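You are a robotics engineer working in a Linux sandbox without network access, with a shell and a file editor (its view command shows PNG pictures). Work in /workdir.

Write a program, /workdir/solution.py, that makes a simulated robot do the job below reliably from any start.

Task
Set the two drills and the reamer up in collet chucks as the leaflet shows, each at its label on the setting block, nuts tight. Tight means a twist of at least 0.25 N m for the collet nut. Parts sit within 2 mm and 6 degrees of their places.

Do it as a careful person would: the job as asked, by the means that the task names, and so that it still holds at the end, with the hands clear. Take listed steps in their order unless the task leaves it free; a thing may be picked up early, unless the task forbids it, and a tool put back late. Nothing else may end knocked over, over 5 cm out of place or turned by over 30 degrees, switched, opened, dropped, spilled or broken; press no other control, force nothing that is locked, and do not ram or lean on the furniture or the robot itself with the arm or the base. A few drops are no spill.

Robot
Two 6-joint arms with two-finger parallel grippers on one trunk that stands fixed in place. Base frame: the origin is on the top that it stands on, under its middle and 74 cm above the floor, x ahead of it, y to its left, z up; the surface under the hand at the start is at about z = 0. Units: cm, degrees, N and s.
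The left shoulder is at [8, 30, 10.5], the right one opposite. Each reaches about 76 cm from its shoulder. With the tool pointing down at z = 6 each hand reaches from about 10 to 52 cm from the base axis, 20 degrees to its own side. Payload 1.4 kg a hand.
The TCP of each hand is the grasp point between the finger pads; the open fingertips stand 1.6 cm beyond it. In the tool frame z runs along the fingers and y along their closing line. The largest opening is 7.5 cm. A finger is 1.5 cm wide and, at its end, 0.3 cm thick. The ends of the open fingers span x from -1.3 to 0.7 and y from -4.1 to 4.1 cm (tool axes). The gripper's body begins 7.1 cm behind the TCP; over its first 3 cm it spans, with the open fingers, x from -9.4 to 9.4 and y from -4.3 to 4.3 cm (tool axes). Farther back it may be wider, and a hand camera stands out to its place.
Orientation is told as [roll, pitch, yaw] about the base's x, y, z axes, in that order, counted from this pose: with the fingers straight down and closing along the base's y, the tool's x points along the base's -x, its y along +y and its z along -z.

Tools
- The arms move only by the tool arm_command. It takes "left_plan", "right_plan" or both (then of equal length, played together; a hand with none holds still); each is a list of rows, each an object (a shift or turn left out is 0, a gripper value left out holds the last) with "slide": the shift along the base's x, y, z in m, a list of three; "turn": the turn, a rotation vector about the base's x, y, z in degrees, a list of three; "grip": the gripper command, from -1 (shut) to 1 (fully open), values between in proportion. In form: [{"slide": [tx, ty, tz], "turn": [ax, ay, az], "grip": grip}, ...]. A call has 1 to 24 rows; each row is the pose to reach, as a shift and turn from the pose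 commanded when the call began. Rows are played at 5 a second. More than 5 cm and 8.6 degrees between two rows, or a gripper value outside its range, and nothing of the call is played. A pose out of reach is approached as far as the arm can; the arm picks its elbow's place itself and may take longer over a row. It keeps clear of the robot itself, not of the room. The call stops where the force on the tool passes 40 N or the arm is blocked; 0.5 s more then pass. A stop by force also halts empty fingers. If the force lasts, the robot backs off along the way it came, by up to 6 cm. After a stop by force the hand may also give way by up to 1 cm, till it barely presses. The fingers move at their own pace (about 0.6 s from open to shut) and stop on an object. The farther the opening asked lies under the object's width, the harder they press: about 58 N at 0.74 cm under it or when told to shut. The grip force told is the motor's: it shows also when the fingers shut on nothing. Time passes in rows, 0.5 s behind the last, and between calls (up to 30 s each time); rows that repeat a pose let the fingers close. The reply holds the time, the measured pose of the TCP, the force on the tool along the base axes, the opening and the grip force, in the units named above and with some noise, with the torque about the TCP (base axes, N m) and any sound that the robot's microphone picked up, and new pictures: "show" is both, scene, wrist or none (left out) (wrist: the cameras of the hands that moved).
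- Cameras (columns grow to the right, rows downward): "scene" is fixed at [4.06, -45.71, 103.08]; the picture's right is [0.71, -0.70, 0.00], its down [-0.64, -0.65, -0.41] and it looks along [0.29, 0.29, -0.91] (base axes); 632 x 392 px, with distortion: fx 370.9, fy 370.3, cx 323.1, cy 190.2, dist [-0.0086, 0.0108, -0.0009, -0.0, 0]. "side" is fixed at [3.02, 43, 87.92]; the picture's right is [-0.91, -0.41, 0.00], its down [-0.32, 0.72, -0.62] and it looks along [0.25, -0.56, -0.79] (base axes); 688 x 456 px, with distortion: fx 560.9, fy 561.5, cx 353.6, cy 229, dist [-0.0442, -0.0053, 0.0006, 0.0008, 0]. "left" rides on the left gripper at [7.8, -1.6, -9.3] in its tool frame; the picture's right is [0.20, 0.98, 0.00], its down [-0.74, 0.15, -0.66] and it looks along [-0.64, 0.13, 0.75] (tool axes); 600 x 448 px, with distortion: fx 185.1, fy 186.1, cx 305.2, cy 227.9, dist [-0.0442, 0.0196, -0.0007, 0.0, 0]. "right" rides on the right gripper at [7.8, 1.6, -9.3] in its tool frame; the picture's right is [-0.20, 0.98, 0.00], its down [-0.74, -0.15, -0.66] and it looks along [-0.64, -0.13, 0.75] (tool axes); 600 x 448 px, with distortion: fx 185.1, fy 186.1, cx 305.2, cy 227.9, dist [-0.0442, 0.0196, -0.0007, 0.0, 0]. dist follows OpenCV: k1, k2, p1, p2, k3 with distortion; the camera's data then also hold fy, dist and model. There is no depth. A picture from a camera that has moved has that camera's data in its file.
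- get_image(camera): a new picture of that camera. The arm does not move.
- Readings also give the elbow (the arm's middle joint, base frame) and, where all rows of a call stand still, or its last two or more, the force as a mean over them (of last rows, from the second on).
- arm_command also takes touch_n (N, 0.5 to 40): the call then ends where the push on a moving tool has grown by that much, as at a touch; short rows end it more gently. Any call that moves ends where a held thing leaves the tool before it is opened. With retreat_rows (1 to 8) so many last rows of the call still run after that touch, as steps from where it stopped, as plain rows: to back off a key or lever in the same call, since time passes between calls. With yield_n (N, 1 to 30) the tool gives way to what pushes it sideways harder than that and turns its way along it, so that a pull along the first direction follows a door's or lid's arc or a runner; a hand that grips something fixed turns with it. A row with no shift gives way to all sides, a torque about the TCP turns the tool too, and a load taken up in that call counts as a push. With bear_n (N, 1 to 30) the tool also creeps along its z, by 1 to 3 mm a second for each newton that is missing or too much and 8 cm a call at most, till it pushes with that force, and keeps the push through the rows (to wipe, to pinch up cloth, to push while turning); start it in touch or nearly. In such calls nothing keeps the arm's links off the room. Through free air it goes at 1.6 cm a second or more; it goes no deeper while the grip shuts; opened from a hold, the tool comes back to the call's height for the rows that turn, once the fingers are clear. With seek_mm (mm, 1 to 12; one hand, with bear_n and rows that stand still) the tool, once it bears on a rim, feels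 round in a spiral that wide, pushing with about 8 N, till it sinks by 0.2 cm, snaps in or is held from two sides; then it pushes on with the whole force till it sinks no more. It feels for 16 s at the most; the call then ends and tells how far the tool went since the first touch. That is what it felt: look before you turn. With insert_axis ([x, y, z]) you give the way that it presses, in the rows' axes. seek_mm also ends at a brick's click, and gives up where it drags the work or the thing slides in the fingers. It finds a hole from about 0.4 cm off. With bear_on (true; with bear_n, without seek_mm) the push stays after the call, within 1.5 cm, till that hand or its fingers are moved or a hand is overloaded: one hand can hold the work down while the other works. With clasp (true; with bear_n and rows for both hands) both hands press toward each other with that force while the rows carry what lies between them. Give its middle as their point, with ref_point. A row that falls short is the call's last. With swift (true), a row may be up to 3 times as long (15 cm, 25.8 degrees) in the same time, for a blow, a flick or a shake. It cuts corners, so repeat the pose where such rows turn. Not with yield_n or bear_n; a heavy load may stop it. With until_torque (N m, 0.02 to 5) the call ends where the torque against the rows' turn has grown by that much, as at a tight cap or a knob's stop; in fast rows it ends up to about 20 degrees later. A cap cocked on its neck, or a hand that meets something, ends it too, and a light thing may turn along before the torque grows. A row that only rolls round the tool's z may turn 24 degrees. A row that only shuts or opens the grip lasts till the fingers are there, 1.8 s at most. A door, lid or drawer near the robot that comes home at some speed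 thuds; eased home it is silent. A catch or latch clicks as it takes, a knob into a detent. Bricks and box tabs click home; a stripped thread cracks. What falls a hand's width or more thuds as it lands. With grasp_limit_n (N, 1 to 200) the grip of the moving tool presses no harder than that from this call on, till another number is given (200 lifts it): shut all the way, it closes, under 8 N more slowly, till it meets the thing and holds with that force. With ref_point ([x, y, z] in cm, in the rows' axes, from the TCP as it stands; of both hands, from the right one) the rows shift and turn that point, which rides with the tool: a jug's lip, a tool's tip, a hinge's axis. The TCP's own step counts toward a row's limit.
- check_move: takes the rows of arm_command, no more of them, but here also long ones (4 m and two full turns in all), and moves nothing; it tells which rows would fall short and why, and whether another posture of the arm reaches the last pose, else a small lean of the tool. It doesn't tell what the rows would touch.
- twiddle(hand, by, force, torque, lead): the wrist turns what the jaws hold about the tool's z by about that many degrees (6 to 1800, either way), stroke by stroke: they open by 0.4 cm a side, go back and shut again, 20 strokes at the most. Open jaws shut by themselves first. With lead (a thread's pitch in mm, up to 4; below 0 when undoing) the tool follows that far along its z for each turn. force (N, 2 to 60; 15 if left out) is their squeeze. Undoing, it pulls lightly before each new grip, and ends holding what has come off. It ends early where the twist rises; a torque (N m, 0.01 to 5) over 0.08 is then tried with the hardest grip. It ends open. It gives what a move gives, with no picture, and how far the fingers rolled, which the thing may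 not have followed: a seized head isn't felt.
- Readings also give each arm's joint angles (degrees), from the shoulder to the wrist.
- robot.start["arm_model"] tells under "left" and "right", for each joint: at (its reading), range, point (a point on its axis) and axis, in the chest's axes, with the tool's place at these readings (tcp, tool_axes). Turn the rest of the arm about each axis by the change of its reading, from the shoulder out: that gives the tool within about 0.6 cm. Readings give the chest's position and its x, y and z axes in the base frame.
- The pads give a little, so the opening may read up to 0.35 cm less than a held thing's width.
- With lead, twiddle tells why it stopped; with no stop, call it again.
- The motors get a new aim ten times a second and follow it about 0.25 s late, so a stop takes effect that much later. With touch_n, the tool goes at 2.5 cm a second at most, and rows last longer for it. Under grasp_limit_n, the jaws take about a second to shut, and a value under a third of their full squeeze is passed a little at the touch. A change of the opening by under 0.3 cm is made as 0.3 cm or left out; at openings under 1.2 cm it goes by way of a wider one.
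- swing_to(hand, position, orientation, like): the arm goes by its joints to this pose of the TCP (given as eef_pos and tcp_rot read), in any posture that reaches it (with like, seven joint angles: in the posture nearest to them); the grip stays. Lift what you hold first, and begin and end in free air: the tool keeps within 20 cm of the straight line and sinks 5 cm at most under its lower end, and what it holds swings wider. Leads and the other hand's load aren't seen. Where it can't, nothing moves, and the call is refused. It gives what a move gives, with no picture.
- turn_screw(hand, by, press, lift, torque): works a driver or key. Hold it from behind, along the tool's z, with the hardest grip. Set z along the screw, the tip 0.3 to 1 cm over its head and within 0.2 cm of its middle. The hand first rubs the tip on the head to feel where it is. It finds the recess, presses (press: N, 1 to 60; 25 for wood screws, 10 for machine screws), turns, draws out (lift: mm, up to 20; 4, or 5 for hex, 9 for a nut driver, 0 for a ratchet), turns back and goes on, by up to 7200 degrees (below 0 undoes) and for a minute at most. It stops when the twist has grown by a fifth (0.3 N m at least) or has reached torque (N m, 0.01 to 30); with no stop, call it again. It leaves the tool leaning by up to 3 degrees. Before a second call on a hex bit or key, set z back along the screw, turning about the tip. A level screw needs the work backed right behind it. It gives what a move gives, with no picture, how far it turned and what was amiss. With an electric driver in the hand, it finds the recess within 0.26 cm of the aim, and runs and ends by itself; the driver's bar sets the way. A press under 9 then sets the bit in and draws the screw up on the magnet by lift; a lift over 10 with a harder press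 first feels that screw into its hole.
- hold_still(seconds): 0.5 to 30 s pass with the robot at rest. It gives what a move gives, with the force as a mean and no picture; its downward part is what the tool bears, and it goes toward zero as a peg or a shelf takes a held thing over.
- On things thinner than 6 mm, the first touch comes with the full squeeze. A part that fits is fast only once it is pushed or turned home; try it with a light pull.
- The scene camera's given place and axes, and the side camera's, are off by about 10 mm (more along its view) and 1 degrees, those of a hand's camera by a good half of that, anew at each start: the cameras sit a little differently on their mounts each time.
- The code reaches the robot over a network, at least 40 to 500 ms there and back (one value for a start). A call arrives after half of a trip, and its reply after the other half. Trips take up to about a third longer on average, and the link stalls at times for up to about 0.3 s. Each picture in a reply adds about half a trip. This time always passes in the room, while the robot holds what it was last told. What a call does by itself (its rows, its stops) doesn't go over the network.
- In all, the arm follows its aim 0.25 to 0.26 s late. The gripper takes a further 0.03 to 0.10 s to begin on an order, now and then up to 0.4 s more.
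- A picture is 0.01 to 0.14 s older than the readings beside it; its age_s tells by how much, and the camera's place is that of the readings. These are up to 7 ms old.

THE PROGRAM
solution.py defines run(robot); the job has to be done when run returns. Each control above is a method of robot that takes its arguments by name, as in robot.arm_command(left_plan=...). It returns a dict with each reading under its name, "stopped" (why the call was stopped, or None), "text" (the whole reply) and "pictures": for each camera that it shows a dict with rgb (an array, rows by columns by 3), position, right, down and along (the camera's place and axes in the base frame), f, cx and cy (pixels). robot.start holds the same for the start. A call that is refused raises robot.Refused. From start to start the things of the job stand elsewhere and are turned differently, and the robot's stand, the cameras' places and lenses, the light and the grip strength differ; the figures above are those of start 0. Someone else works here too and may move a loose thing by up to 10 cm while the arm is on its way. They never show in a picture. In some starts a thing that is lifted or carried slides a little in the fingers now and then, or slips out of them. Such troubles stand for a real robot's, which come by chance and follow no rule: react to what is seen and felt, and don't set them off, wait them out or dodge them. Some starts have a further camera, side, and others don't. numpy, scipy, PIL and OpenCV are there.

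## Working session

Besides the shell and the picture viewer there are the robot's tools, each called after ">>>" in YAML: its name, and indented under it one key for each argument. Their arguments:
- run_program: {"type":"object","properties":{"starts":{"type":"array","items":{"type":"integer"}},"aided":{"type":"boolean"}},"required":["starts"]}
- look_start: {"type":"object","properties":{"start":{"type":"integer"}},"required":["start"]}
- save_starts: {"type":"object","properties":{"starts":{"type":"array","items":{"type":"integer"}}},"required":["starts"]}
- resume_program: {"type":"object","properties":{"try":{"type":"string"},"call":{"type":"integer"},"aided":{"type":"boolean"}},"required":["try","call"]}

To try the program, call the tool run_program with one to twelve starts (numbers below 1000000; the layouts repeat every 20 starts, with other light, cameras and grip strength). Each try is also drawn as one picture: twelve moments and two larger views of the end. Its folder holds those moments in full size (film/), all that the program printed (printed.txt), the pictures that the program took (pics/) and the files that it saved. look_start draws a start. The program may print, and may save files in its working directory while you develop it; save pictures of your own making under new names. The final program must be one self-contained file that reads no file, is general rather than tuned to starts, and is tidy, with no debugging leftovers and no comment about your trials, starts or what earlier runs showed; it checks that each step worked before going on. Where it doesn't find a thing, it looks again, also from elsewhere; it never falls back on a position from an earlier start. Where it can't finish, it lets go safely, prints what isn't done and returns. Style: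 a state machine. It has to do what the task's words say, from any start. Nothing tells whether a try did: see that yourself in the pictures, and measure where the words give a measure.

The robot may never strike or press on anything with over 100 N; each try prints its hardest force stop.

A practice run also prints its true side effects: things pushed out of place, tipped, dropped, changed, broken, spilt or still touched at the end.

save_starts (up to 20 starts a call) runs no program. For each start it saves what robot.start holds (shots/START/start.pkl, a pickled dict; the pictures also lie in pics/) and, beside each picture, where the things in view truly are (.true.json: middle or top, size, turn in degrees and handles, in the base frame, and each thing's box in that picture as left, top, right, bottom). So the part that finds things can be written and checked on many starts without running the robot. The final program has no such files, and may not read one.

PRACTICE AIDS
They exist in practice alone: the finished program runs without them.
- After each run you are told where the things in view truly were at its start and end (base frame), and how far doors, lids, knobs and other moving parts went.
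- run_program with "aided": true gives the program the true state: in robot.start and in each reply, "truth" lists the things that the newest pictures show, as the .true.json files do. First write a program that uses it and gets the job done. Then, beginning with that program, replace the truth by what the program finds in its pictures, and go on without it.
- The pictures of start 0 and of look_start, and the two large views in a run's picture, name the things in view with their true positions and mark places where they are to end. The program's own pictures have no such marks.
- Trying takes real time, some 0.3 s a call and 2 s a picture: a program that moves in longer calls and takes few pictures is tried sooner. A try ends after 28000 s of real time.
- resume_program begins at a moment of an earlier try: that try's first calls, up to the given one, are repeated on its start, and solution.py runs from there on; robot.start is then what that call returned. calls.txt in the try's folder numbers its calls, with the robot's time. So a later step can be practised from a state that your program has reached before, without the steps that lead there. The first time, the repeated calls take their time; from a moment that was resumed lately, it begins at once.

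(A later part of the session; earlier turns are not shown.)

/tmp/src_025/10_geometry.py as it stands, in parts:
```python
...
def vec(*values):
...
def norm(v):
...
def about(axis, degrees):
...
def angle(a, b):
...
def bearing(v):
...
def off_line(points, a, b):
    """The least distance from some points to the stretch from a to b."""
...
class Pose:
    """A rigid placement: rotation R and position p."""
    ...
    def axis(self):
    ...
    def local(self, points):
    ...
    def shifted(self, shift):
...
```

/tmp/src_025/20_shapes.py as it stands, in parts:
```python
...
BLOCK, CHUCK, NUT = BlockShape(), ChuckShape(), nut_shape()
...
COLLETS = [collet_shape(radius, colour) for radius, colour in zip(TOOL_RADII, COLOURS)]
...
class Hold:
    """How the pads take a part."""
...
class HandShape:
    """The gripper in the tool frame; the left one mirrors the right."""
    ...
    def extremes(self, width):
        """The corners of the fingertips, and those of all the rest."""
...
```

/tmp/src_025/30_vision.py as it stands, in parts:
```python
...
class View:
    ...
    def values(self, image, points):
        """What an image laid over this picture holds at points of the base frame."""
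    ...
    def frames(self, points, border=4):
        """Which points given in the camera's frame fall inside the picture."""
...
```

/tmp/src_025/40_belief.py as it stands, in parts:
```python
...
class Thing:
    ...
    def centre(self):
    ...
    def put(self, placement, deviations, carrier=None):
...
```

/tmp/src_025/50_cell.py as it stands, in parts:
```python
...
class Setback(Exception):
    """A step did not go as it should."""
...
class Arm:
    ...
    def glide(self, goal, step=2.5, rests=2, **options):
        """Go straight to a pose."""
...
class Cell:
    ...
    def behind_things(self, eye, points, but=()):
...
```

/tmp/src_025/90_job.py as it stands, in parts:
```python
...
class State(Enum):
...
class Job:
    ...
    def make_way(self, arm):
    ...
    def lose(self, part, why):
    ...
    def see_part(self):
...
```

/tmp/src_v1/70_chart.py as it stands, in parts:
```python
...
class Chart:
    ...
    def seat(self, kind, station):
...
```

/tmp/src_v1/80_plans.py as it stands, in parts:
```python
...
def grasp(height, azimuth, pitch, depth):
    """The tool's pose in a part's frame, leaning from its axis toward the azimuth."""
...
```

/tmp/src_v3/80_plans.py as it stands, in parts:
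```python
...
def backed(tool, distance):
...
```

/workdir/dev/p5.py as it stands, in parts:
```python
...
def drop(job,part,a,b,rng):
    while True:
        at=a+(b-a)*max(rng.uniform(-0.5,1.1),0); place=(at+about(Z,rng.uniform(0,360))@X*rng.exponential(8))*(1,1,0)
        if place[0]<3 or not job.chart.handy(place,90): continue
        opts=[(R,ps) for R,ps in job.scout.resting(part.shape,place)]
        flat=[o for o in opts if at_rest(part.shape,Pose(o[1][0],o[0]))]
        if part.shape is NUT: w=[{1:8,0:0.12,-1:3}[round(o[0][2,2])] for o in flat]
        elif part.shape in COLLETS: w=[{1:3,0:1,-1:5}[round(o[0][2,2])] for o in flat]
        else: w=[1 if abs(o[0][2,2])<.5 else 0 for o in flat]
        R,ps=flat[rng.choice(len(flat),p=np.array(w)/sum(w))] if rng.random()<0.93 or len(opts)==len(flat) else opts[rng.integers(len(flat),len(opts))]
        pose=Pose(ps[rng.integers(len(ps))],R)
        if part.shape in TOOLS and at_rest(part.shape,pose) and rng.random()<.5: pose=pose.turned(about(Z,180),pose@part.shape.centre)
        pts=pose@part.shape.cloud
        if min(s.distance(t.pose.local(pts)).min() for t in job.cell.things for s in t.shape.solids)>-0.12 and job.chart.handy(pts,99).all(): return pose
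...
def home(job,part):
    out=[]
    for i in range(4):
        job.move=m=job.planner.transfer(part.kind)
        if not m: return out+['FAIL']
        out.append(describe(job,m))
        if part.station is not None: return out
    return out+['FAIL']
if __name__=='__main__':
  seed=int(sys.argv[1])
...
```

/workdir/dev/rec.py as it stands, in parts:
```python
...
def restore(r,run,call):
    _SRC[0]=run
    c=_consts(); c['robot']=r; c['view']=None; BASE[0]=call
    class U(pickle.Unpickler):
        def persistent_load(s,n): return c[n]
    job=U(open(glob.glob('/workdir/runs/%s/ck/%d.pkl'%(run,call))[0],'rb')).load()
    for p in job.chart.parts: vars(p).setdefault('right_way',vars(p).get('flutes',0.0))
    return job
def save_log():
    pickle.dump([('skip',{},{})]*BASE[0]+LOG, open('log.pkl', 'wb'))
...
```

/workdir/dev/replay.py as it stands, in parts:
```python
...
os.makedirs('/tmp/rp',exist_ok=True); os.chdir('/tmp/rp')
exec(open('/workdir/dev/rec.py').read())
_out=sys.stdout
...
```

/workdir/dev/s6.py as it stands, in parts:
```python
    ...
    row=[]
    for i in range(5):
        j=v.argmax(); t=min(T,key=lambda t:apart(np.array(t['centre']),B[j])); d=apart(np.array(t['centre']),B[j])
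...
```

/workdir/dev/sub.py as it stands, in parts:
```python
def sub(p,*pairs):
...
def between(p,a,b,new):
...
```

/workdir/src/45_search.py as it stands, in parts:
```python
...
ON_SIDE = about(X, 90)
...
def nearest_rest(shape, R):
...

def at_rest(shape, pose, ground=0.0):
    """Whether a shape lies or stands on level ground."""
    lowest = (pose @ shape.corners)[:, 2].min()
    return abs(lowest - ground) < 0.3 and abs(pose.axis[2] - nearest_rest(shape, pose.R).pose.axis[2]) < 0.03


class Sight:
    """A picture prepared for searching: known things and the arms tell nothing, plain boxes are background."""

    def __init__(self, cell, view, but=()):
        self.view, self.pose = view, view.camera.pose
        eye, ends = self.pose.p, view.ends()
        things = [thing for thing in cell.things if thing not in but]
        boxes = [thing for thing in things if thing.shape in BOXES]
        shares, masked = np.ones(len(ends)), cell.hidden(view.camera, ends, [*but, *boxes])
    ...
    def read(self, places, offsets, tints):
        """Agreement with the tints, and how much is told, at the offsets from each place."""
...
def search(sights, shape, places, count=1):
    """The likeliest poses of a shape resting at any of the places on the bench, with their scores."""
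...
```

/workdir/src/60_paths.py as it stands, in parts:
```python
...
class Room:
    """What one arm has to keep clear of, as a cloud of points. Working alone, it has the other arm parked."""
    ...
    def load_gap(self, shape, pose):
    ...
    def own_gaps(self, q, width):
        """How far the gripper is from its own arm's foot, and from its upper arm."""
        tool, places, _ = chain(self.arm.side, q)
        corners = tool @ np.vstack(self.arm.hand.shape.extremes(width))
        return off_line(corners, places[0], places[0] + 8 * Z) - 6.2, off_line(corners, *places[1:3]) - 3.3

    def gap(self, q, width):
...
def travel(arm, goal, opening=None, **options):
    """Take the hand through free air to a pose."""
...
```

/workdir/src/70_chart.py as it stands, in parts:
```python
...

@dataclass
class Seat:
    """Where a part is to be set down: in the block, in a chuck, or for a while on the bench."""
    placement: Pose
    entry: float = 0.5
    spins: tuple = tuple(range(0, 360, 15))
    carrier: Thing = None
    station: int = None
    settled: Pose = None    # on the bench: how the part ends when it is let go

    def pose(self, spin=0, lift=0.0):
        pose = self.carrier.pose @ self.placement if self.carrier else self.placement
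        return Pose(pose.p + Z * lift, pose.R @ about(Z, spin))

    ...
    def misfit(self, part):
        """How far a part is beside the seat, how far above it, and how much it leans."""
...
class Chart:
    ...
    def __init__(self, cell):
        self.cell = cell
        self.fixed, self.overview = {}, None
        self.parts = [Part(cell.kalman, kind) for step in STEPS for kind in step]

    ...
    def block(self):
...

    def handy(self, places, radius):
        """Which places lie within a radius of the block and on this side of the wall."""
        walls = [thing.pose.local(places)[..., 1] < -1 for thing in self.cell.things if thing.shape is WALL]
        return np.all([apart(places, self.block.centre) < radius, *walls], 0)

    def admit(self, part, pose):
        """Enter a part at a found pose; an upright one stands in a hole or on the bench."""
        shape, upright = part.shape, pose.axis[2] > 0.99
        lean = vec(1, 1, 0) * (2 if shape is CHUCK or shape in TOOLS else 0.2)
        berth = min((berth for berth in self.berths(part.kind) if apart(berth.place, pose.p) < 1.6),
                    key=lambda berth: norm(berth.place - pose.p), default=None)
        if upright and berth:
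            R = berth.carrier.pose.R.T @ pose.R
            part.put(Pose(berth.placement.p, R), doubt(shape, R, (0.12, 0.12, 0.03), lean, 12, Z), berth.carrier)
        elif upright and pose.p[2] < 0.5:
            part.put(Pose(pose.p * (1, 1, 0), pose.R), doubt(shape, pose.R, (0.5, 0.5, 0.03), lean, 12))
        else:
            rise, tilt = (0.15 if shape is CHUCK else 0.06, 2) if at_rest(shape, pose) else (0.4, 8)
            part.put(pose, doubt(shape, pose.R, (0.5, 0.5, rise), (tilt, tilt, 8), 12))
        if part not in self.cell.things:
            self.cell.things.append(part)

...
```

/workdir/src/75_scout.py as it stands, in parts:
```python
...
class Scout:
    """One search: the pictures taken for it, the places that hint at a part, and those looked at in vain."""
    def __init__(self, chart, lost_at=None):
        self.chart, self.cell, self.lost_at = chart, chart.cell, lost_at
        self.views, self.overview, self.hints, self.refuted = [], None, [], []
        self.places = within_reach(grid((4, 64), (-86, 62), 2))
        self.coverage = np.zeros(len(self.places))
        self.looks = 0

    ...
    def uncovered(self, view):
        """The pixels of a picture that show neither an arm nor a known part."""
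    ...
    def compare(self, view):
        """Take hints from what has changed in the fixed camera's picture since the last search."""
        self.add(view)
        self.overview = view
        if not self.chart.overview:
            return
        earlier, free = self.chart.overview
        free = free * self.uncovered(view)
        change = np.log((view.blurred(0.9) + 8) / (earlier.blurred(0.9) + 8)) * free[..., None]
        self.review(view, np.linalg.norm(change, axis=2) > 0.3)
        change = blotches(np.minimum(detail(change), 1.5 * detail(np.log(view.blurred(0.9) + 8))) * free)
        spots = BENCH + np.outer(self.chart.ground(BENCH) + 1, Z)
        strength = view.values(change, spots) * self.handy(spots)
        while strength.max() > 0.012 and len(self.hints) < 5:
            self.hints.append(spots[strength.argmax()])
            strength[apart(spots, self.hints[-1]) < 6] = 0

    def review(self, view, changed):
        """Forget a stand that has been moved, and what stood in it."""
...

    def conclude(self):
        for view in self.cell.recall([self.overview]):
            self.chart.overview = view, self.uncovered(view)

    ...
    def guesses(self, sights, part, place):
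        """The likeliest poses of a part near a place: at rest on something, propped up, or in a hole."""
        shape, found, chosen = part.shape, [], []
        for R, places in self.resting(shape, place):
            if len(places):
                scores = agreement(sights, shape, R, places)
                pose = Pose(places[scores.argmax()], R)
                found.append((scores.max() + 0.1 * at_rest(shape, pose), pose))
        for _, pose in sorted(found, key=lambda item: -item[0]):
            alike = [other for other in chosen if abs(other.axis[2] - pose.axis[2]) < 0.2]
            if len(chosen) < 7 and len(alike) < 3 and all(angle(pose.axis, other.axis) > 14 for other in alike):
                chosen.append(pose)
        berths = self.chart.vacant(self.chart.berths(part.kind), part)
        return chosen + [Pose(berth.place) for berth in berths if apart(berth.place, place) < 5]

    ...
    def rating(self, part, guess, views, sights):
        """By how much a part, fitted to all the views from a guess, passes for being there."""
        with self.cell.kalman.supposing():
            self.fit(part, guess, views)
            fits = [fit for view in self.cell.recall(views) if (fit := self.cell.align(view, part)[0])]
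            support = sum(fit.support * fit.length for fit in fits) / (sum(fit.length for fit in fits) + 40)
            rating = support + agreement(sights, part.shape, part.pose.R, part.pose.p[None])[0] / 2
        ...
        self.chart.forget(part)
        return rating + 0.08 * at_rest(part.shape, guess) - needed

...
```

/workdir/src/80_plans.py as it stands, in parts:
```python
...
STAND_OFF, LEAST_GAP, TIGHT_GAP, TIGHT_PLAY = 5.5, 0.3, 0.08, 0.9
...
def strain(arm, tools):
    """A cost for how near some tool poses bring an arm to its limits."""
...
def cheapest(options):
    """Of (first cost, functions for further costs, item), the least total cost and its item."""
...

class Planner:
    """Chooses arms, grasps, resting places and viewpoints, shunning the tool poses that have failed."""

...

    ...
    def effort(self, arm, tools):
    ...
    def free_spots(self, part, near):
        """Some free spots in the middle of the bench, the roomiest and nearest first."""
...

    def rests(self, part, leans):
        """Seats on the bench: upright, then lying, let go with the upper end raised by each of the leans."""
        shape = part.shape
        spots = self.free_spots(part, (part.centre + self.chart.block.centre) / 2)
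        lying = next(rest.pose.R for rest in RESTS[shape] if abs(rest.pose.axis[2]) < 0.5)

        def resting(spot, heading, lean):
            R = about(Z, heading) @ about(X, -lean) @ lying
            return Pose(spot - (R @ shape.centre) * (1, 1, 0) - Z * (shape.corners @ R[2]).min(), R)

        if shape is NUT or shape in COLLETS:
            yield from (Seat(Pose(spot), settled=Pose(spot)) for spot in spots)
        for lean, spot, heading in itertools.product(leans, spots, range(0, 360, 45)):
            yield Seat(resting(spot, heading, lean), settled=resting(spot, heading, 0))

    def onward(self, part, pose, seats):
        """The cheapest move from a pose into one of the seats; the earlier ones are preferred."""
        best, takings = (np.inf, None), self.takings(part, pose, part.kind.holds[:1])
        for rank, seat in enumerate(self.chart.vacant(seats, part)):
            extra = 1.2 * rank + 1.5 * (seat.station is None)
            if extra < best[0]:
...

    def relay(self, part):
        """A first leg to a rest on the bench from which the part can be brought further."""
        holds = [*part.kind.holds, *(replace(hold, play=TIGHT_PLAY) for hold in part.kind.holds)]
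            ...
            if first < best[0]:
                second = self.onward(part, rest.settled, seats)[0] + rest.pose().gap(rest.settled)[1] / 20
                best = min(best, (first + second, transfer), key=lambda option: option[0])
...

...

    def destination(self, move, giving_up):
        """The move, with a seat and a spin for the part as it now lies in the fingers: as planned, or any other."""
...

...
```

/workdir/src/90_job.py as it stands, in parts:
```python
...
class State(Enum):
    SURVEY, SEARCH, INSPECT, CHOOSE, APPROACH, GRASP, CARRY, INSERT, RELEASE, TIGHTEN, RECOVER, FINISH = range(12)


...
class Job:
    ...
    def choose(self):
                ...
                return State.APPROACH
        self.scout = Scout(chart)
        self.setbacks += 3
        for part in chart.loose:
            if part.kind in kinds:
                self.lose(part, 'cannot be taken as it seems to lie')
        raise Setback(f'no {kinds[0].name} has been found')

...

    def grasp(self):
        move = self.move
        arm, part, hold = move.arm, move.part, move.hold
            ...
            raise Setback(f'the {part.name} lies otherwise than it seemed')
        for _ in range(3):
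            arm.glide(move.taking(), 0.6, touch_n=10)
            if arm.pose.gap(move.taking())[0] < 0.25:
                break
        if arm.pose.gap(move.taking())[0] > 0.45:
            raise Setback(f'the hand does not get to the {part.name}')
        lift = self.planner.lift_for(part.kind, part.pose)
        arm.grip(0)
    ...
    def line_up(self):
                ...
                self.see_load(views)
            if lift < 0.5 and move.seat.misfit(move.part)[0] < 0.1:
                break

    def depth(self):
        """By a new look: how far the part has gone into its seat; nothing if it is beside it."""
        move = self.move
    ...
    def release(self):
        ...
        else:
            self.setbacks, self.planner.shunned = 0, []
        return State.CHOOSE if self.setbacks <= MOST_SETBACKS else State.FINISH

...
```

```bash
cd /workdir; python3 - <<'E'
exec(open('dev/sub.py').read())
between('80_plans.py','    def rests(','    def onward','''    def rests(self, part, leans):
        """Seats on the bench: upright; lying, let go with the upper end raised by each of the leans; upside down."""
        shape = part.shape
        spots = self.free_spots(part, (part.centre + self.chart.block.centre) / 2)
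        lying = nearest_rest(shape, ON_SIDE).pose.R

        def resting(spot, R):
            return Pose(spot - (R @ shape.centre) * (1, 1, 0) - Z * (shape.corners @ R[2]).min(), R)

        def standing(R):
            poses = [resting(spot, R) for spot in spots if shape is NUT or shape in COLLETS]
            return [Seat(pose, settled=pose) for pose in poses]

        yield from standing(np.eye(3))
        for lean, spot, heading in itertools.product(leans, spots, range(0, 360, 45)):
            let_go, settled = (resting(spot, about(Z, heading) @ about(X, -each) @ lying) for each in (lean, 0))
            yield Seat(let_go, settled=settled)
        yield from standing(about(X, 180))

''')
sub('80_plans.py',
('''        """A first leg to a rest on the bench from which the part can be brought further."""''',
'''        """A first leg to a rest on the bench from which the part can be brought further, or which has more room."""'''),
("second = self.onward(part, rest.settled, seats)[0] + rest.pose().gap(rest.settled)[1] / 20","second = min(self.onward(part, rest.settled, seats)[0], 30) + rest.pose().gap(rest.settled)[1] / 20"))
E
(for s in 1; do timeout 560 python3 dev/p5.py 7 0 1 2 3 4 5 6 7 8 9 > /tmp/p5a.txt 2>&1; done) &
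timeout 560 python3 dev/p5.py 7 10 11 12 13 14 15 16 17 18 19 > /tmp/p5b.txt 2>&1; wait; cat /tmp/p5a.txt /tmp/p5b.txt | wc -l; grep -h "FAIL\|Error" /tmp/p5a.txt /tmp/p5b.txt
```

```text
22
IndexError: index 0 is out of bounds for axis 0 with size 0
IndexError: index 0 is out of bounds for axis 0 with size 0
```

```bash
cd /workdir; sed -i 's/opts=\[(R,ps) for R,ps in job.scout.resting(part.shape,place)\]/opts=[(R,ps) for R,ps in job.scout.resting(part.shape,place) if len(ps)]/; s/^        if part.shape is NUT: w=/        if not flat: continue\n        if part.shape is NUT: w=/' dev/p5.py
(timeout 570 python3 dev/p5.py 7 0 1 2 3 4 5 6 7 8 9 > /tmp/p5a.txt 2>&1) &
timeout 570 python3 dev/p5.py 7 10 11 12 13 14 15 16 17 18 19 > /tmp/p5b.txt 2>&1; wait; cat /tmp/p5a.txt /tmp/p5b.txt | wc -l; grep -h "FAIL\|Error" /tmp/p5a.txt /tmp/p5b.txt
```

```text
65
0 4 small collet [ 12.12 -33.47   1.12] tilt 82 near 0.1 stand 1s FAIL
2 6 reamer [ 55.23 -12.75   0.5 ] tilt 90 near 3.7 leaflet 1s FAIL
2 8 spot drill [ 76.46 -25.76   0.6 ] tilt 90 near 0.1 drill stand 1s FAIL
ValueError: Probabilities contain NaN
ValueError: Probabilities contain NaN
```

```bash
cd /workdir; sed -i 's/^        R,ps=flat\[rng.choice/        if not sum(w): continue\n        R,ps=flat[rng.choice/' dev/p5.py
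(timeout 575 python3 dev/p5.py 7 3 4 5 6 7 8 9 > /tmp/p5c.txt 2>&1) &
timeout 575 python3 dev/p5.py 7 13 14 15 16 17 18 19 > /tmp/p5d.txt 2>&1; wait; cat /tmp/p5c.txt /tmp/p5d.txt | wc -l; grep -h "FAIL\|Error" /tmp/p5c.txt /tmp/p5d.txt; head -12 /tmp/p5c.txt
```

```text
168
3 4 small collet [ 36.48 -68.15   1.75] tilt 180 near 0.3 drill stand 2s FAIL
3 6 reamer [ 49.34 -63.87   0.5 ] tilt 90 near 0.6 drill stand 1s FAIL
7 5 large collet [ 22.29 -31.29   1.12] tilt 82 near 1.8 block 2s FAIL
7 9 nut [ 24.4  -25.19   2.03] tilt 90 near -0.0 block 2s FAIL
15 3 medium collet [ 11.77 -32.23   1.75] tilt 180 near 0.4 stand 3s FAIL
15 7 twist drill [ 45.39 -39.97   3.83] tilt 66 near -0.0 drill stand 22s FAIL
18 4 small collet [ 11.96 -29.11   1.75] tilt 180 near 0.3 stand 3s FAIL
18 7 twist drill [ 34.91 -31.45   4.19] tilt 40 near 0.0 block 8s FAIL
19 3 medium collet [ 24.17 -25.59   2.03] tilt 135 near 0.3 block 4s FAIL
3 0 chuck [30.4   5.65  2.1 ] tilt 90 near 0.1 chuck stand 8s ch[2.2]R r-75(25,34) ch2 r53(32,27)
3 1 chuck [ 44.27 -11.77   2.1 ] tilt 90 near 0.4 chuck stand 0s ch2 r60(32,21)
3 2 chuck [37.48 15.6   2.38] tilt 70 near 0.2 chuck stand 0s ch0 l45(9,22)
3 3 medium collet [ 19.15 -45.75   1.12] tilt 82 near 4.9 block 0s me2 r75(35,6)
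3 4 small collet [ 36.48 -68.15   1.75] tilt 180 near 0.3 drill stand 2s FAIL
3 5 large collet [ 37.09 -36.07   1.75] tilt 0 near 1.5 block 1s la0 r8(38,22)
3 6 reamer [ 49.34 -63.87   0.5 ] tilt 90 near 0.6 drill stand 1s FAIL
3 7 twist drill [ 41.71 -43.08   0.4 ] tilt 90 near 0.1 drill stand 0s tw1 r53(23,32)
3 8 spot drill [ 33.24 -57.92   2.06] tilt 88 near -0.0 drill stand 0s sp0 r75(39,12)
3 9 nut [ 37.03 -22.34   2.27] tilt 127 near 0.4 block 1s nu[1.5]R r105(21,39) nu2 r75(23,6)
3 10 nut [ 24.01 -23.96   1.48] tilt 7 near -0.1 block 4s nu[1.5]R r45(15,14) nu1 r15(39,28)
3 11 nut [18.25  3.39  1.25] tilt 180 near 11.7 stand 9s nu[1.5]R l140(32,47) nu0 l90(23,25)
```

```bash
cd /workdir; python3 - <<'E'
exec(open('dev/sub.py').read())
sub('80_plans.py',
('''    def destination(self''','''    def push(self, part):
        """For a part that cannot be taken: an arm, the tool's pose behind it, and a shift to where it can be."""
        shape, pose, options = part.shape, part.pose, []
        cloud, rooms = pose @ shape.cloud, [Room(arm, [part], alone=True) for arm in self.cell.arms]
        aim = part.centre - Z * min(part.centre[2] - cloud[:, 2].min() - 0.35, 0.5)

        def prospect(shift):
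            gaps = [rooms[0].load_gap(shape, pose.shifted(shift * share + Z * 0.3)) for share in np.linspace(0, 1, 9)]
            if min(gaps) < min(gaps[0], 0) - 0.2:
                return np.inf
            takings = self.takings(part, pose.shifted(shift), part.kind.holds)
            return min(cheapest((cost, [crowded], None) for cost, crowded, *_ in takings)[0], 9) + norm(shift) / 4

        for heading, length in itertools.product(bearing(pose.axis) + np.arange(0, 360, 30), (3, 7)):
            way = about(Z, heading) @ X
            worth = cache(partial(prospect, way * length))
            for room, azimuth, pitch in itertools.product(rooms, range(0, 360, 30), (0, 20, 40, 60, -25)):
                tool = Pose(aim) @ Hold(0, 1.55, 0).grasp(azimuth, pitch)
                back = next((back for back in np.arange(0.5, shape.reach + 2.5, 0.5)
                             if room.arm.hand.shape.gaps(tool.local(cloud + way * back), 0).min() > 0.3), None)
                if back:
                    start = tool.shifted(-way * back + Z * max(0.25 - (tool @ HandShape.TIP.corners)[:, 2].min(), 0))
                    tools = [start.shifted(way * length * share) for share in (0, 0.5, 1)] + [backed(start, STAND_OFF)]
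                    further = partial(crowding, room, tools, 0, 0.2), worth
                    options.append((self.effort(room.arm, tools), further, (room.arm, start, way * length)))
        return cheapest(options)[1]

    def destination(self'''))
sub('/workdir/dev/p5.py',("        if not m: return out+['FAIL']\n","""        if not m:
            t0=time.time(); p=job.planner.push(part)
            if not p: return out+['FAIL']
            out.append('PUSH %s %s tilt %.0f %.0fs'%(p[0].name,p[2],angle(p[1].axis,-Z),time.time()-t0)); part.put(part.pose.shifted(p[2]),np.zeros(6)); continue
"""),("for i in range(4):","for i in range(5):"))
E
cat /tmp/p5[abcd].txt | grep FAIL > /tmp/fails.txt
(ONLY=/tmp/fails.txt timeout 575 python3 dev/p5.py 7 0 2 3 7 > /tmp/p5e.txt 2>&1) &
ONLY=/tmp/fails.txt timeout 575 python3 dev/p5.py 7 15 18 19 > /tmp/p5f.txt 2>&1; wait; cat /tmp/p5e.txt /tmp/p5f.txt
```

```text
0 4 small collet [ 12.12 -33.47   1.12] tilt 82 near 0.1 stand 5s FAIL
2 6 reamer [ 55.23 -12.75   0.5 ] tilt 90 near 3.7 leaflet 10s PUSH right [-1.63  2.52  0.  ] tilt 40 8s re[4.0]R r105(11,24) re2 r53(28,47)
2 8 spot drill [ 76.46 -25.76   0.6 ] tilt 90 near 0.1 drill stand 3s FAIL
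3 4 small collet [ 36.48 -68.15   1.75] tilt 180 near 0.3 drill stand 25s PUSH right [ 6.06 -3.5   0.  ] tilt 40 4s sm[2.3]R r-142(16,27) sm1 r75(36,6)
3 6 reamer [ 49.34 -63.87   0.5 ] tilt 90 near 0.6 drill stand 11s PUSH right [-1.36 -2.67  0.  ] tilt 40 4s PUSH right [-1.36 -2.67  0.  ] tilt 40 3s FAIL
7 5 large collet [ 22.29 -31.29   1.12] tilt 82 near 1.8 block 14s PUSH right [1.22 6.89 0.  ] tilt 0 12s la0 r-60(25,14)
7 9 nut [ 24.4  -25.19   2.03] tilt 90 near -0.0 block 13s PUSH right [-0.78  2.9   0.  ] tilt 25 9s nu[1.2et]R r45(25,34) nu2 r75(23,6)
15 3 medium collet [ 11.77 -32.23   1.75] tilt 180 near 0.4 stand 6s FAIL
15 7 twist drill [ 45.39 -39.97   3.83] tilt 66 near -0.0 drill stand 24s FAIL
18 4 small collet [ 11.96 -29.11   1.75] tilt 180 near 0.3 stand 6s FAIL
18 7 twist drill [ 34.91 -31.45   4.19] tilt 40 near 0.0 block 23s PUSH right [3.23 6.21 0.  ] tilt 0 14s tw1 r45(10,41)
19 3 medium collet [ 24.17 -25.59   2.03] tilt 135 near 0.3 block 17s PUSH right [-1.18 -6.9   0.  ] tilt 25 10s me[3.1t]R r105(30,7) me2 r45(23,33)
```

```bash
cd /workdir; python3 - <<'E'
exec(open('dev/sub.py').read())
between('80_plans.py','    def push(','    def destination','''    def push(self, part):
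        """For a part that cannot be taken: an arm, the tool's pose behind it, and a shift to where it can be."""
        shape, pose, options = part.shape, part.pose, []
        cloud, rooms = pose @ shape.cloud, [Room(arm, [part], alone=True) for arm in self.cell.arms]
        aim = Pose(part.centre - Z * min(part.centre[2] - cloud[:, 2].min() - 0.35, 0.5))
        angles = itertools.product((0, 90, -90), range(0, 360, 30), (0, 20, 35, 50, 60, -25))
        tools = [aim @ Hold(0, 1.55, 0, roll).grasp(azimuth, pitch) for roll, azimuth, pitch in angles]

        @cache
        def prospect(*shift):
            gaps = [rooms[0].load_gap(shape, pose.shifted(vec(*shift) * share + Z * 0.3)) for share in np.linspace(0, 1, 9)]
            if min(gaps) < min(gaps[0], 0) - 0.2:
                return np.inf
            takings = self.takings(part, pose.shifted(shift), part.kind.holds)
            return min(cheapest((cost, [crowded], None) for cost, crowded, *_ in takings)[0], 9) + norm(vec(*shift)) / 4

        for room, tool, heading in itertools.product(rooms, tools, bearing(pose.axis) + np.arange(0, 360, 30)):
            way = about(Z, heading) @ X
            starts = (tool.shifted(-way * back) for back in np.arange(0.5, shape.reach + 2.5, 0.5))
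            start = strain(room.arm, [tool]) < np.inf and next(
                (start for start in starts if room.arm.hand.shape.gaps(start.local(cloud), 0).min() > 0.3), None)
            for shift in (way * 3, way * 7) if start else ():
                start = start.shifted(Z * max(0.25 - (start @ HandShape.TIP.corners)[:, 2].min(), 0))
                stops = [start, start.shifted(shift / 2), start.shifted(shift), backed(start, STAND_OFF)]
                further = partial(crowding, room, stops, 0, 0.2), partial(prospect, *shift)
                options.append((self.effort(room.arm, stops), further, (room.arm, start, shift)))
        return cheapest(options)[1]

''')
E
(ONLY=/tmp/fails.txt timeout 575 python3 dev/p5.py 7 0 2 3 7 > /tmp/p5e.txt 2>&1) &
ONLY=/tmp/fails.txt timeout 575 python3 dev/p5.py 7 15 18 19 > /tmp/p5f.txt 2>&1; wait; cat /tmp/p5e.txt /tmp/p5f.txt
```

```text
0 4 small collet [ 12.12 -33.47   1.12] tilt 82 near 0.1 stand 24s PUSH right [0.52 2.95 0.  ] tilt 35 8s PUSH right [1.22 6.89 0.  ] tilt 35 9s sm[2.3]R r-110(19,27) sm1 r45(19,35)
2 6 reamer [ 55.23 -12.75   0.5 ] tilt 90 near 3.7 leaflet 16s PUSH right [-3.   -0.16  0.  ] tilt 20 15s re[6.8]R r105(11,31) re2 r53(28,47)
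2 8 spot drill [ 76.46 -25.76   0.6 ] tilt 90 near 0.1 drill stand 2s FAIL
3 4 small collet [ 36.48 -68.15   1.75] tilt 180 near 0.3 drill stand 29s PUSH right [ 6.06 -3.5   0.  ] tilt 35 8s sm[2.3]R r-142(16,27) sm1 r75(36,6)
3 6 reamer [ 49.34 -63.87   0.5 ] tilt 90 near 0.6 drill stand 8s PUSH right [1.36 2.67 0.  ] tilt 35 7s re[9.3t]R r-75(8,38) re2 r53(30,33)
7 5 large collet [ 22.29 -31.29   1.12] tilt 82 near 1.8 block 28s PUSH right [-1.93 -2.3   0.  ] tilt 20 25s la[1.8e]R r45(25,42) la0 r60(18,20)
7 9 nut [ 24.4  -25.19   2.03] tilt 90 near -0.0 block 25s PUSH right [-1.81 -6.76  0.  ] tilt 20 21s nu[1.2e]R r45(29,34) nu2 r75(23,6)
15 3 medium collet [ 11.77 -32.23   1.75] tilt 180 near 0.4 stand 10s FAIL
15 7 twist drill [ 45.39 -39.97   3.83] tilt 66 near -0.0 drill stand 31s FAIL
18 4 small collet [ 11.96 -29.11   1.75] tilt 180 near 0.3 stand 10s FAIL
18 7 twist drill [ 34.91 -31.45   4.19] tilt 40 near 0.0 block 29s PUSH right [5.9  3.76 0.  ] tilt 20 20s tw1 r35(10,46)
19 3 medium collet [ 24.17 -25.59   2.03] tilt 135 near 0.3 block 32s PUSH right [-1.18 -6.9   0.  ] tilt 20 25s me[3.1t]R r105(30,7) me2 r45(23,33)
```

```bash
cd /workdir; python3 - <<'E'
exec(open('dev/sub.py').read())
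sub('60_paths.py',('''        corners = tool @ np.vstack(self.arm.hand.shape.extremes(width))
        return off_line(corners, places[0], places[0] + 8 * Z) - 6.2, off_line(corners, *places[1:3]) - 3.3
''','''        tips, rest = (tool @ corners for corners in self.arm.hand.shape.extremes(width))
        column = places[0], places[0] + 8 * Z
        return min(off_line(tips, *column) - 5.2, off_line(rest, *column) - 6.2), off_line(rest, *places[1:3]) - 3.3
'''))
E
(ONLY=/tmp/fails.txt timeout 575 python3 dev/p5.py 7 0 18 > /tmp/p5e.txt 2>&1) &
ONLY=/tmp/fails.txt timeout 575 python3 dev/p5.py 7 15 > /tmp/p5f.txt 2>&1; wait; cat /tmp/p5e.txt /tmp/p5f.txt
```

```text
0 4 small collet [ 12.12 -33.47   1.12] tilt 82 near 0.1 stand 21s PUSH right [0.52 2.95 0.  ] tilt 35 7s PUSH right [1.22 6.89 0.  ] tilt 35 8s sm[3.1]R r-110(19,27) sm1 r45(19,35)
18 4 small collet [ 11.96 -29.11   1.75] tilt 180 near 0.3 stand 48s PUSH right [0. 7. 0.] tilt 35 8s sm[2.3t]R r155(25,28) sm[2.3]R r140(26,27) sm1 r53(20,28)
18 7 twist drill [ 34.91 -31.45   4.19] tilt 40 near 0.0 block 24s PUSH right [5.9  3.76 0.  ] tilt 20 17s tw1 r35(10,46)
15 3 medium collet [ 11.77 -32.23   1.75] tilt 180 near 0.4 stand 23s PUSH right [3.5  6.06 0.  ] tilt 35 7s me[2.3t]R r140(22,24) me2 r53(23,26)
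15 7 twist drill [ 45.39 -39.97   3.83] tilt 66 near -0.0 drill stand 27s FAIL
```

```bash
cd /workdir; python3 - <<'E'
exec(open('dev/sub.py').read())
# push
sub('80_plans.py',
('''class Planner:''','''@dataclass
class Push:
    """One arm shifts a part with its shut fingertips, from a pose behind the part's centre."""
    arm: Arm
    part: Part
    behind: Pose
    shift: np.ndarray

    def taking(self):
        return self.behind.shifted(self.part.centre)


class Planner:'''),
('''"""For a part that cannot be taken: an arm, the tool's pose behind it, and a shift to where it can be."""''','''"""A push that brings a part from where it cannot be taken toward where it can, or None."""'''),
("further, (room.arm, start, shift)))","further, Push(room.arm, part, start.shifted(-part.centre), shift)))"))
sub('dev/p5.py'.join(['/workdir/','']),("(p[0].name,p[2],angle(p[1].axis,-Z),time.time()-t0)); part.put(part.pose.shifted(p[2])","(p.arm.name,p.shift,angle(p.behind.axis,-Z),time.time()-t0)); part.put(part.pose.shifted(p.shift)"))
sub('90_job.py',
("    SURVEY, SEARCH, INSPECT, CHOOSE, APPROACH, GRASP, CARRY, INSERT, RELEASE, TIGHTEN, RECOVER, FINISH = range(12)",
 "    (SURVEY, SEARCH, INSPECT, CHOOSE, APPROACH, GRASP, CARRY, INSERT, RELEASE, TIGHTEN,\n     RECOVER, FINISH, PUSH) = range(13)"),
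('''        self.scout = Scout(chart)
        self.setbacks += 3
        for part in chart.loose:
            if part.kind in kinds:
                self.lose(part, 'cannot be taken as it seems to lie')
''','''        cramped = [part for part in chart.loose if part.kind in kinds]
        self.move = next(filter(None, (self.planner.push(part) for part in cramped if not part.carrier)), None)
        if self.move:
            return State.PUSH
        self.scout = Scout(chart)
        self.setbacks += 3
        if cramped:
            self.lose(cramped[0], 'cannot be taken as it seems to lie')
'''),
('''        for _ in range(3):
            arm.glide(move.taking(), 0.6, touch_n=10)
            if arm.pose.gap(move.taking())[0] < 0.25:
                break
        if arm.pose.gap(move.taking())[0] > 0.45:
            raise Setback(f'the hand does not get to the {part.name}')
''','''        self.close_in()
'''),
('''    def grasp(self):
''','''    def close_in(self):
        arm, goal = self.move.arm, self.move.taking()
        for _ in range(3):
            arm.glide(goal, 0.6, touch_n=10)
            if arm.pose.gap(goal)[0] < 0.25:
                break
        if arm.pose.gap(goal)[0] > 0.45:
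            raise Setback(f'the hand does not get to the {self.move.part.name}')

    def push(self):
        move, planned = self.move, self.move.taking()
        self.make_way(move.arm)
        travel(move.arm, backed(planned, STAND_OFF), 0, show='wrist')
        self.see_part()
        if planned.gap(move.taking())[0] > 1:
            raise Setback(f'the {move.part.name} lies otherwise than it seemed')
        self.close_in()
        move.arm.glide(move.taking().shifted(move.shift), 0.5, touch_n=8)
        self.lose(move.part, 'had to be pushed to where it can be taken')

    def grasp(self):
'''),
('''            if lift < 0.5 and move.seat.misfit(move.part)[0] < 0.1:
                break
''','''            if lift < 0.5 and move.seat.misfit(move.part)[0] < 0.1:
                break
        if move.above > move.seat.entry + 2:
            raise Setback(f'the {move.part.name} cannot be brought to its seat')
'''),
("            self.setbacks, self.planner.shunned = 0, []\n","            self.setbacks, self.planner.shunned, chart.overviews = 0, [], chart.overviews[-1:]\n"))
# rest on any level ground
between('45_search.py','def at_rest','class Sight','')
sub('70_chart.py',
("self.fixed, self.overview = {}, None","self.fixed, self.overviews = {}, []"),
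('''    def handy(self, places, radius):''','''    def at_rest(self, shape, pose):
        """Whether a shape lies or stands level, on the bench or on something flat."""
        lowest, ground = (pose @ shape.corners)[:, 2].min(), self.ground((pose @ shape.centre)[None])[0]
        return min(lowest, abs(lowest - ground)) < 0.3 and abs(pose.axis[2] - nearest_rest(shape, pose.R).pose.axis[2]) < 0.03

    def handy(self, places, radius):'''),
("if at_rest(shape, pose) else","if self.at_rest(shape, pose) else"))
sub('75_scout.py',
("0.1 * at_rest(shape, pose)","0.1 * self.chart.at_rest(shape, pose)"),
("0.08 * at_rest(part.shape, guess)","0.08 * self.chart.at_rest(part.shape, guess)"),
('''"""Take hints from what has changed in the fixed camera's picture since the last search."""''','''"""Take hints from what has changed in the fixed camera's picture since all was last in order."""'''),
('''        if not self.chart.overview:
            return
        earlier, free = self.chart.overview
''','''        if not self.chart.overviews:
            return
        earlier, free = self.chart.overviews[0]
'''),
("        self.review(view, np.linalg.norm(change, axis=2) > 0.3)\n","        self.change = np.dstack([cv2.dilate(np.linalg.norm(change, axis=2), np.ones((3, 3))), free])\n        self.review(view, np.linalg.norm(change, axis=2) > 0.3)\n"),
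("self.views, self.overview, self.hints, self.refuted = [], None, [], []","self.views, self.hints, self.refuted = [], [], []\n        self.overview = self.change = None"),
("            self.chart.overview = view, self.uncovered(view)","            self.chart.overviews.append((view, self.uncovered(view)))"),
('''    def conclude(self):''','''    def novelty(self, part):
        """For a part if the fixed camera's picture has changed at its place, against it if it has not."""
        if self.change is None:
            return 0.0
        points = part.pose @ part.shape.cloud
        change, free = self.overview.values(self.change, points).T
        camera = self.overview.camera
        free *= self.overview.frames(camera.pose.local(points)) & ~self.cell.behind_things(camera.pose.p, points + 0.2 * Z, [part])
        return (free * np.clip(change / 0.25, 0, 1)).sum() / (free.sum() + 1e-6), free.mean()

    def conclude(self):'''))
sub('/workdir/dev/rec.py',("    return job\n","""    if not hasattr(job.chart,'overviews'): job.chart.overviews=[]
    vars(job.scout).setdefault('change',None)
    return job
"""))
E
grep -n "at_rest" dev/*.py src/*.py | cut -c1-140; cat dev/s1.py | head -30
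```

```text
dev/p5.py:13:        flat=[o for o in opts if at_rest(part.shape,Pose(o[1][0],o[0]))]
dev/p5.py:21:        if part.shape in TOOLS and at_rest(part.shape,pose) and rng.random()<.5: pose=pose.turned(about(Z,180),pose@part.shape.
src/70_chart.py:116:    def at_rest(self, shape, pose):
src/70_chart.py:138:            rise, tilt = (0.15 if shape is CHUCK else 0.06, 2) if self.at_rest(shape, pose) else (0.4, 8)
src/75_scout.py:206:                found.append((scores.max() + 0.1 * self.chart.at_rest(shape, pose), pose))
src/75_scout.py:228:        return rating + 0.08 * self.chart.at_rest(part.shape, guess) - needed
exec(open('/workdir/dev/replay.py').read())
exec(open('/workdir/dev/job.py').read())
def surveyed(run):
    LOG.clear(); rp=Replay(run,0); r=Rec(rp); job=Job(r); job.step(); job.scout.find_fixtures(); return job,rp
if __name__=='__main__':
  _out=open('/dev/null','w')
  for run in sys.argv[1:]:
    job,rp=surveyed(run); sc=job.scout
    T=[t for t in truth_of(rp.L[:10]) if t['name']=='small collet'][0]; P=true_pose(T)
    S=sc.sights(sc.views)
    print(run,P.p,'all %.2f'%polish(S,COLLETS[1],P,0)[0],[(s.view.camera.name[0],round(float(polish([s],COLLETS[1],P,0)[0]),2),int(norm(s.pose.p-P.p))) for s in S])
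    print([(round(float(s),2),np.round(p.p,1),round(p.axis[2],1)) for s,p in search(S,COLLETS[1],BENCH,4)])
    if os.environ.get('PIC'):
        ims=[]
        for s in S:
            if s.shows(P.p[None])[0]:
                u=s.view.pixels(s.pose.local(P.p+2*Z)).astype(int); 
                def crop(a): return cv2.resize(cv2.copyMakeBorder(a,50,50,50,50,0)[u[1]+30:u[1]+70,u[0]+30:u[0]+70],(200,200),interpolation=cv2.INTER_NEAREST)
                im=crop(np.clip(s.view.image*1.25,0,255).astype(np.uint8)[:,:,::-1]); h=int(s.view.size[1])
                ims.append(np.vstack([im]+[cv2.cvtColor(crop(s.atlas[k*h:(k+1)*h,:,0].copy()),cv2.COLOR_GRAY2BGR) for k in (BLUE,SOLID)]))
        out(ims,9)
```

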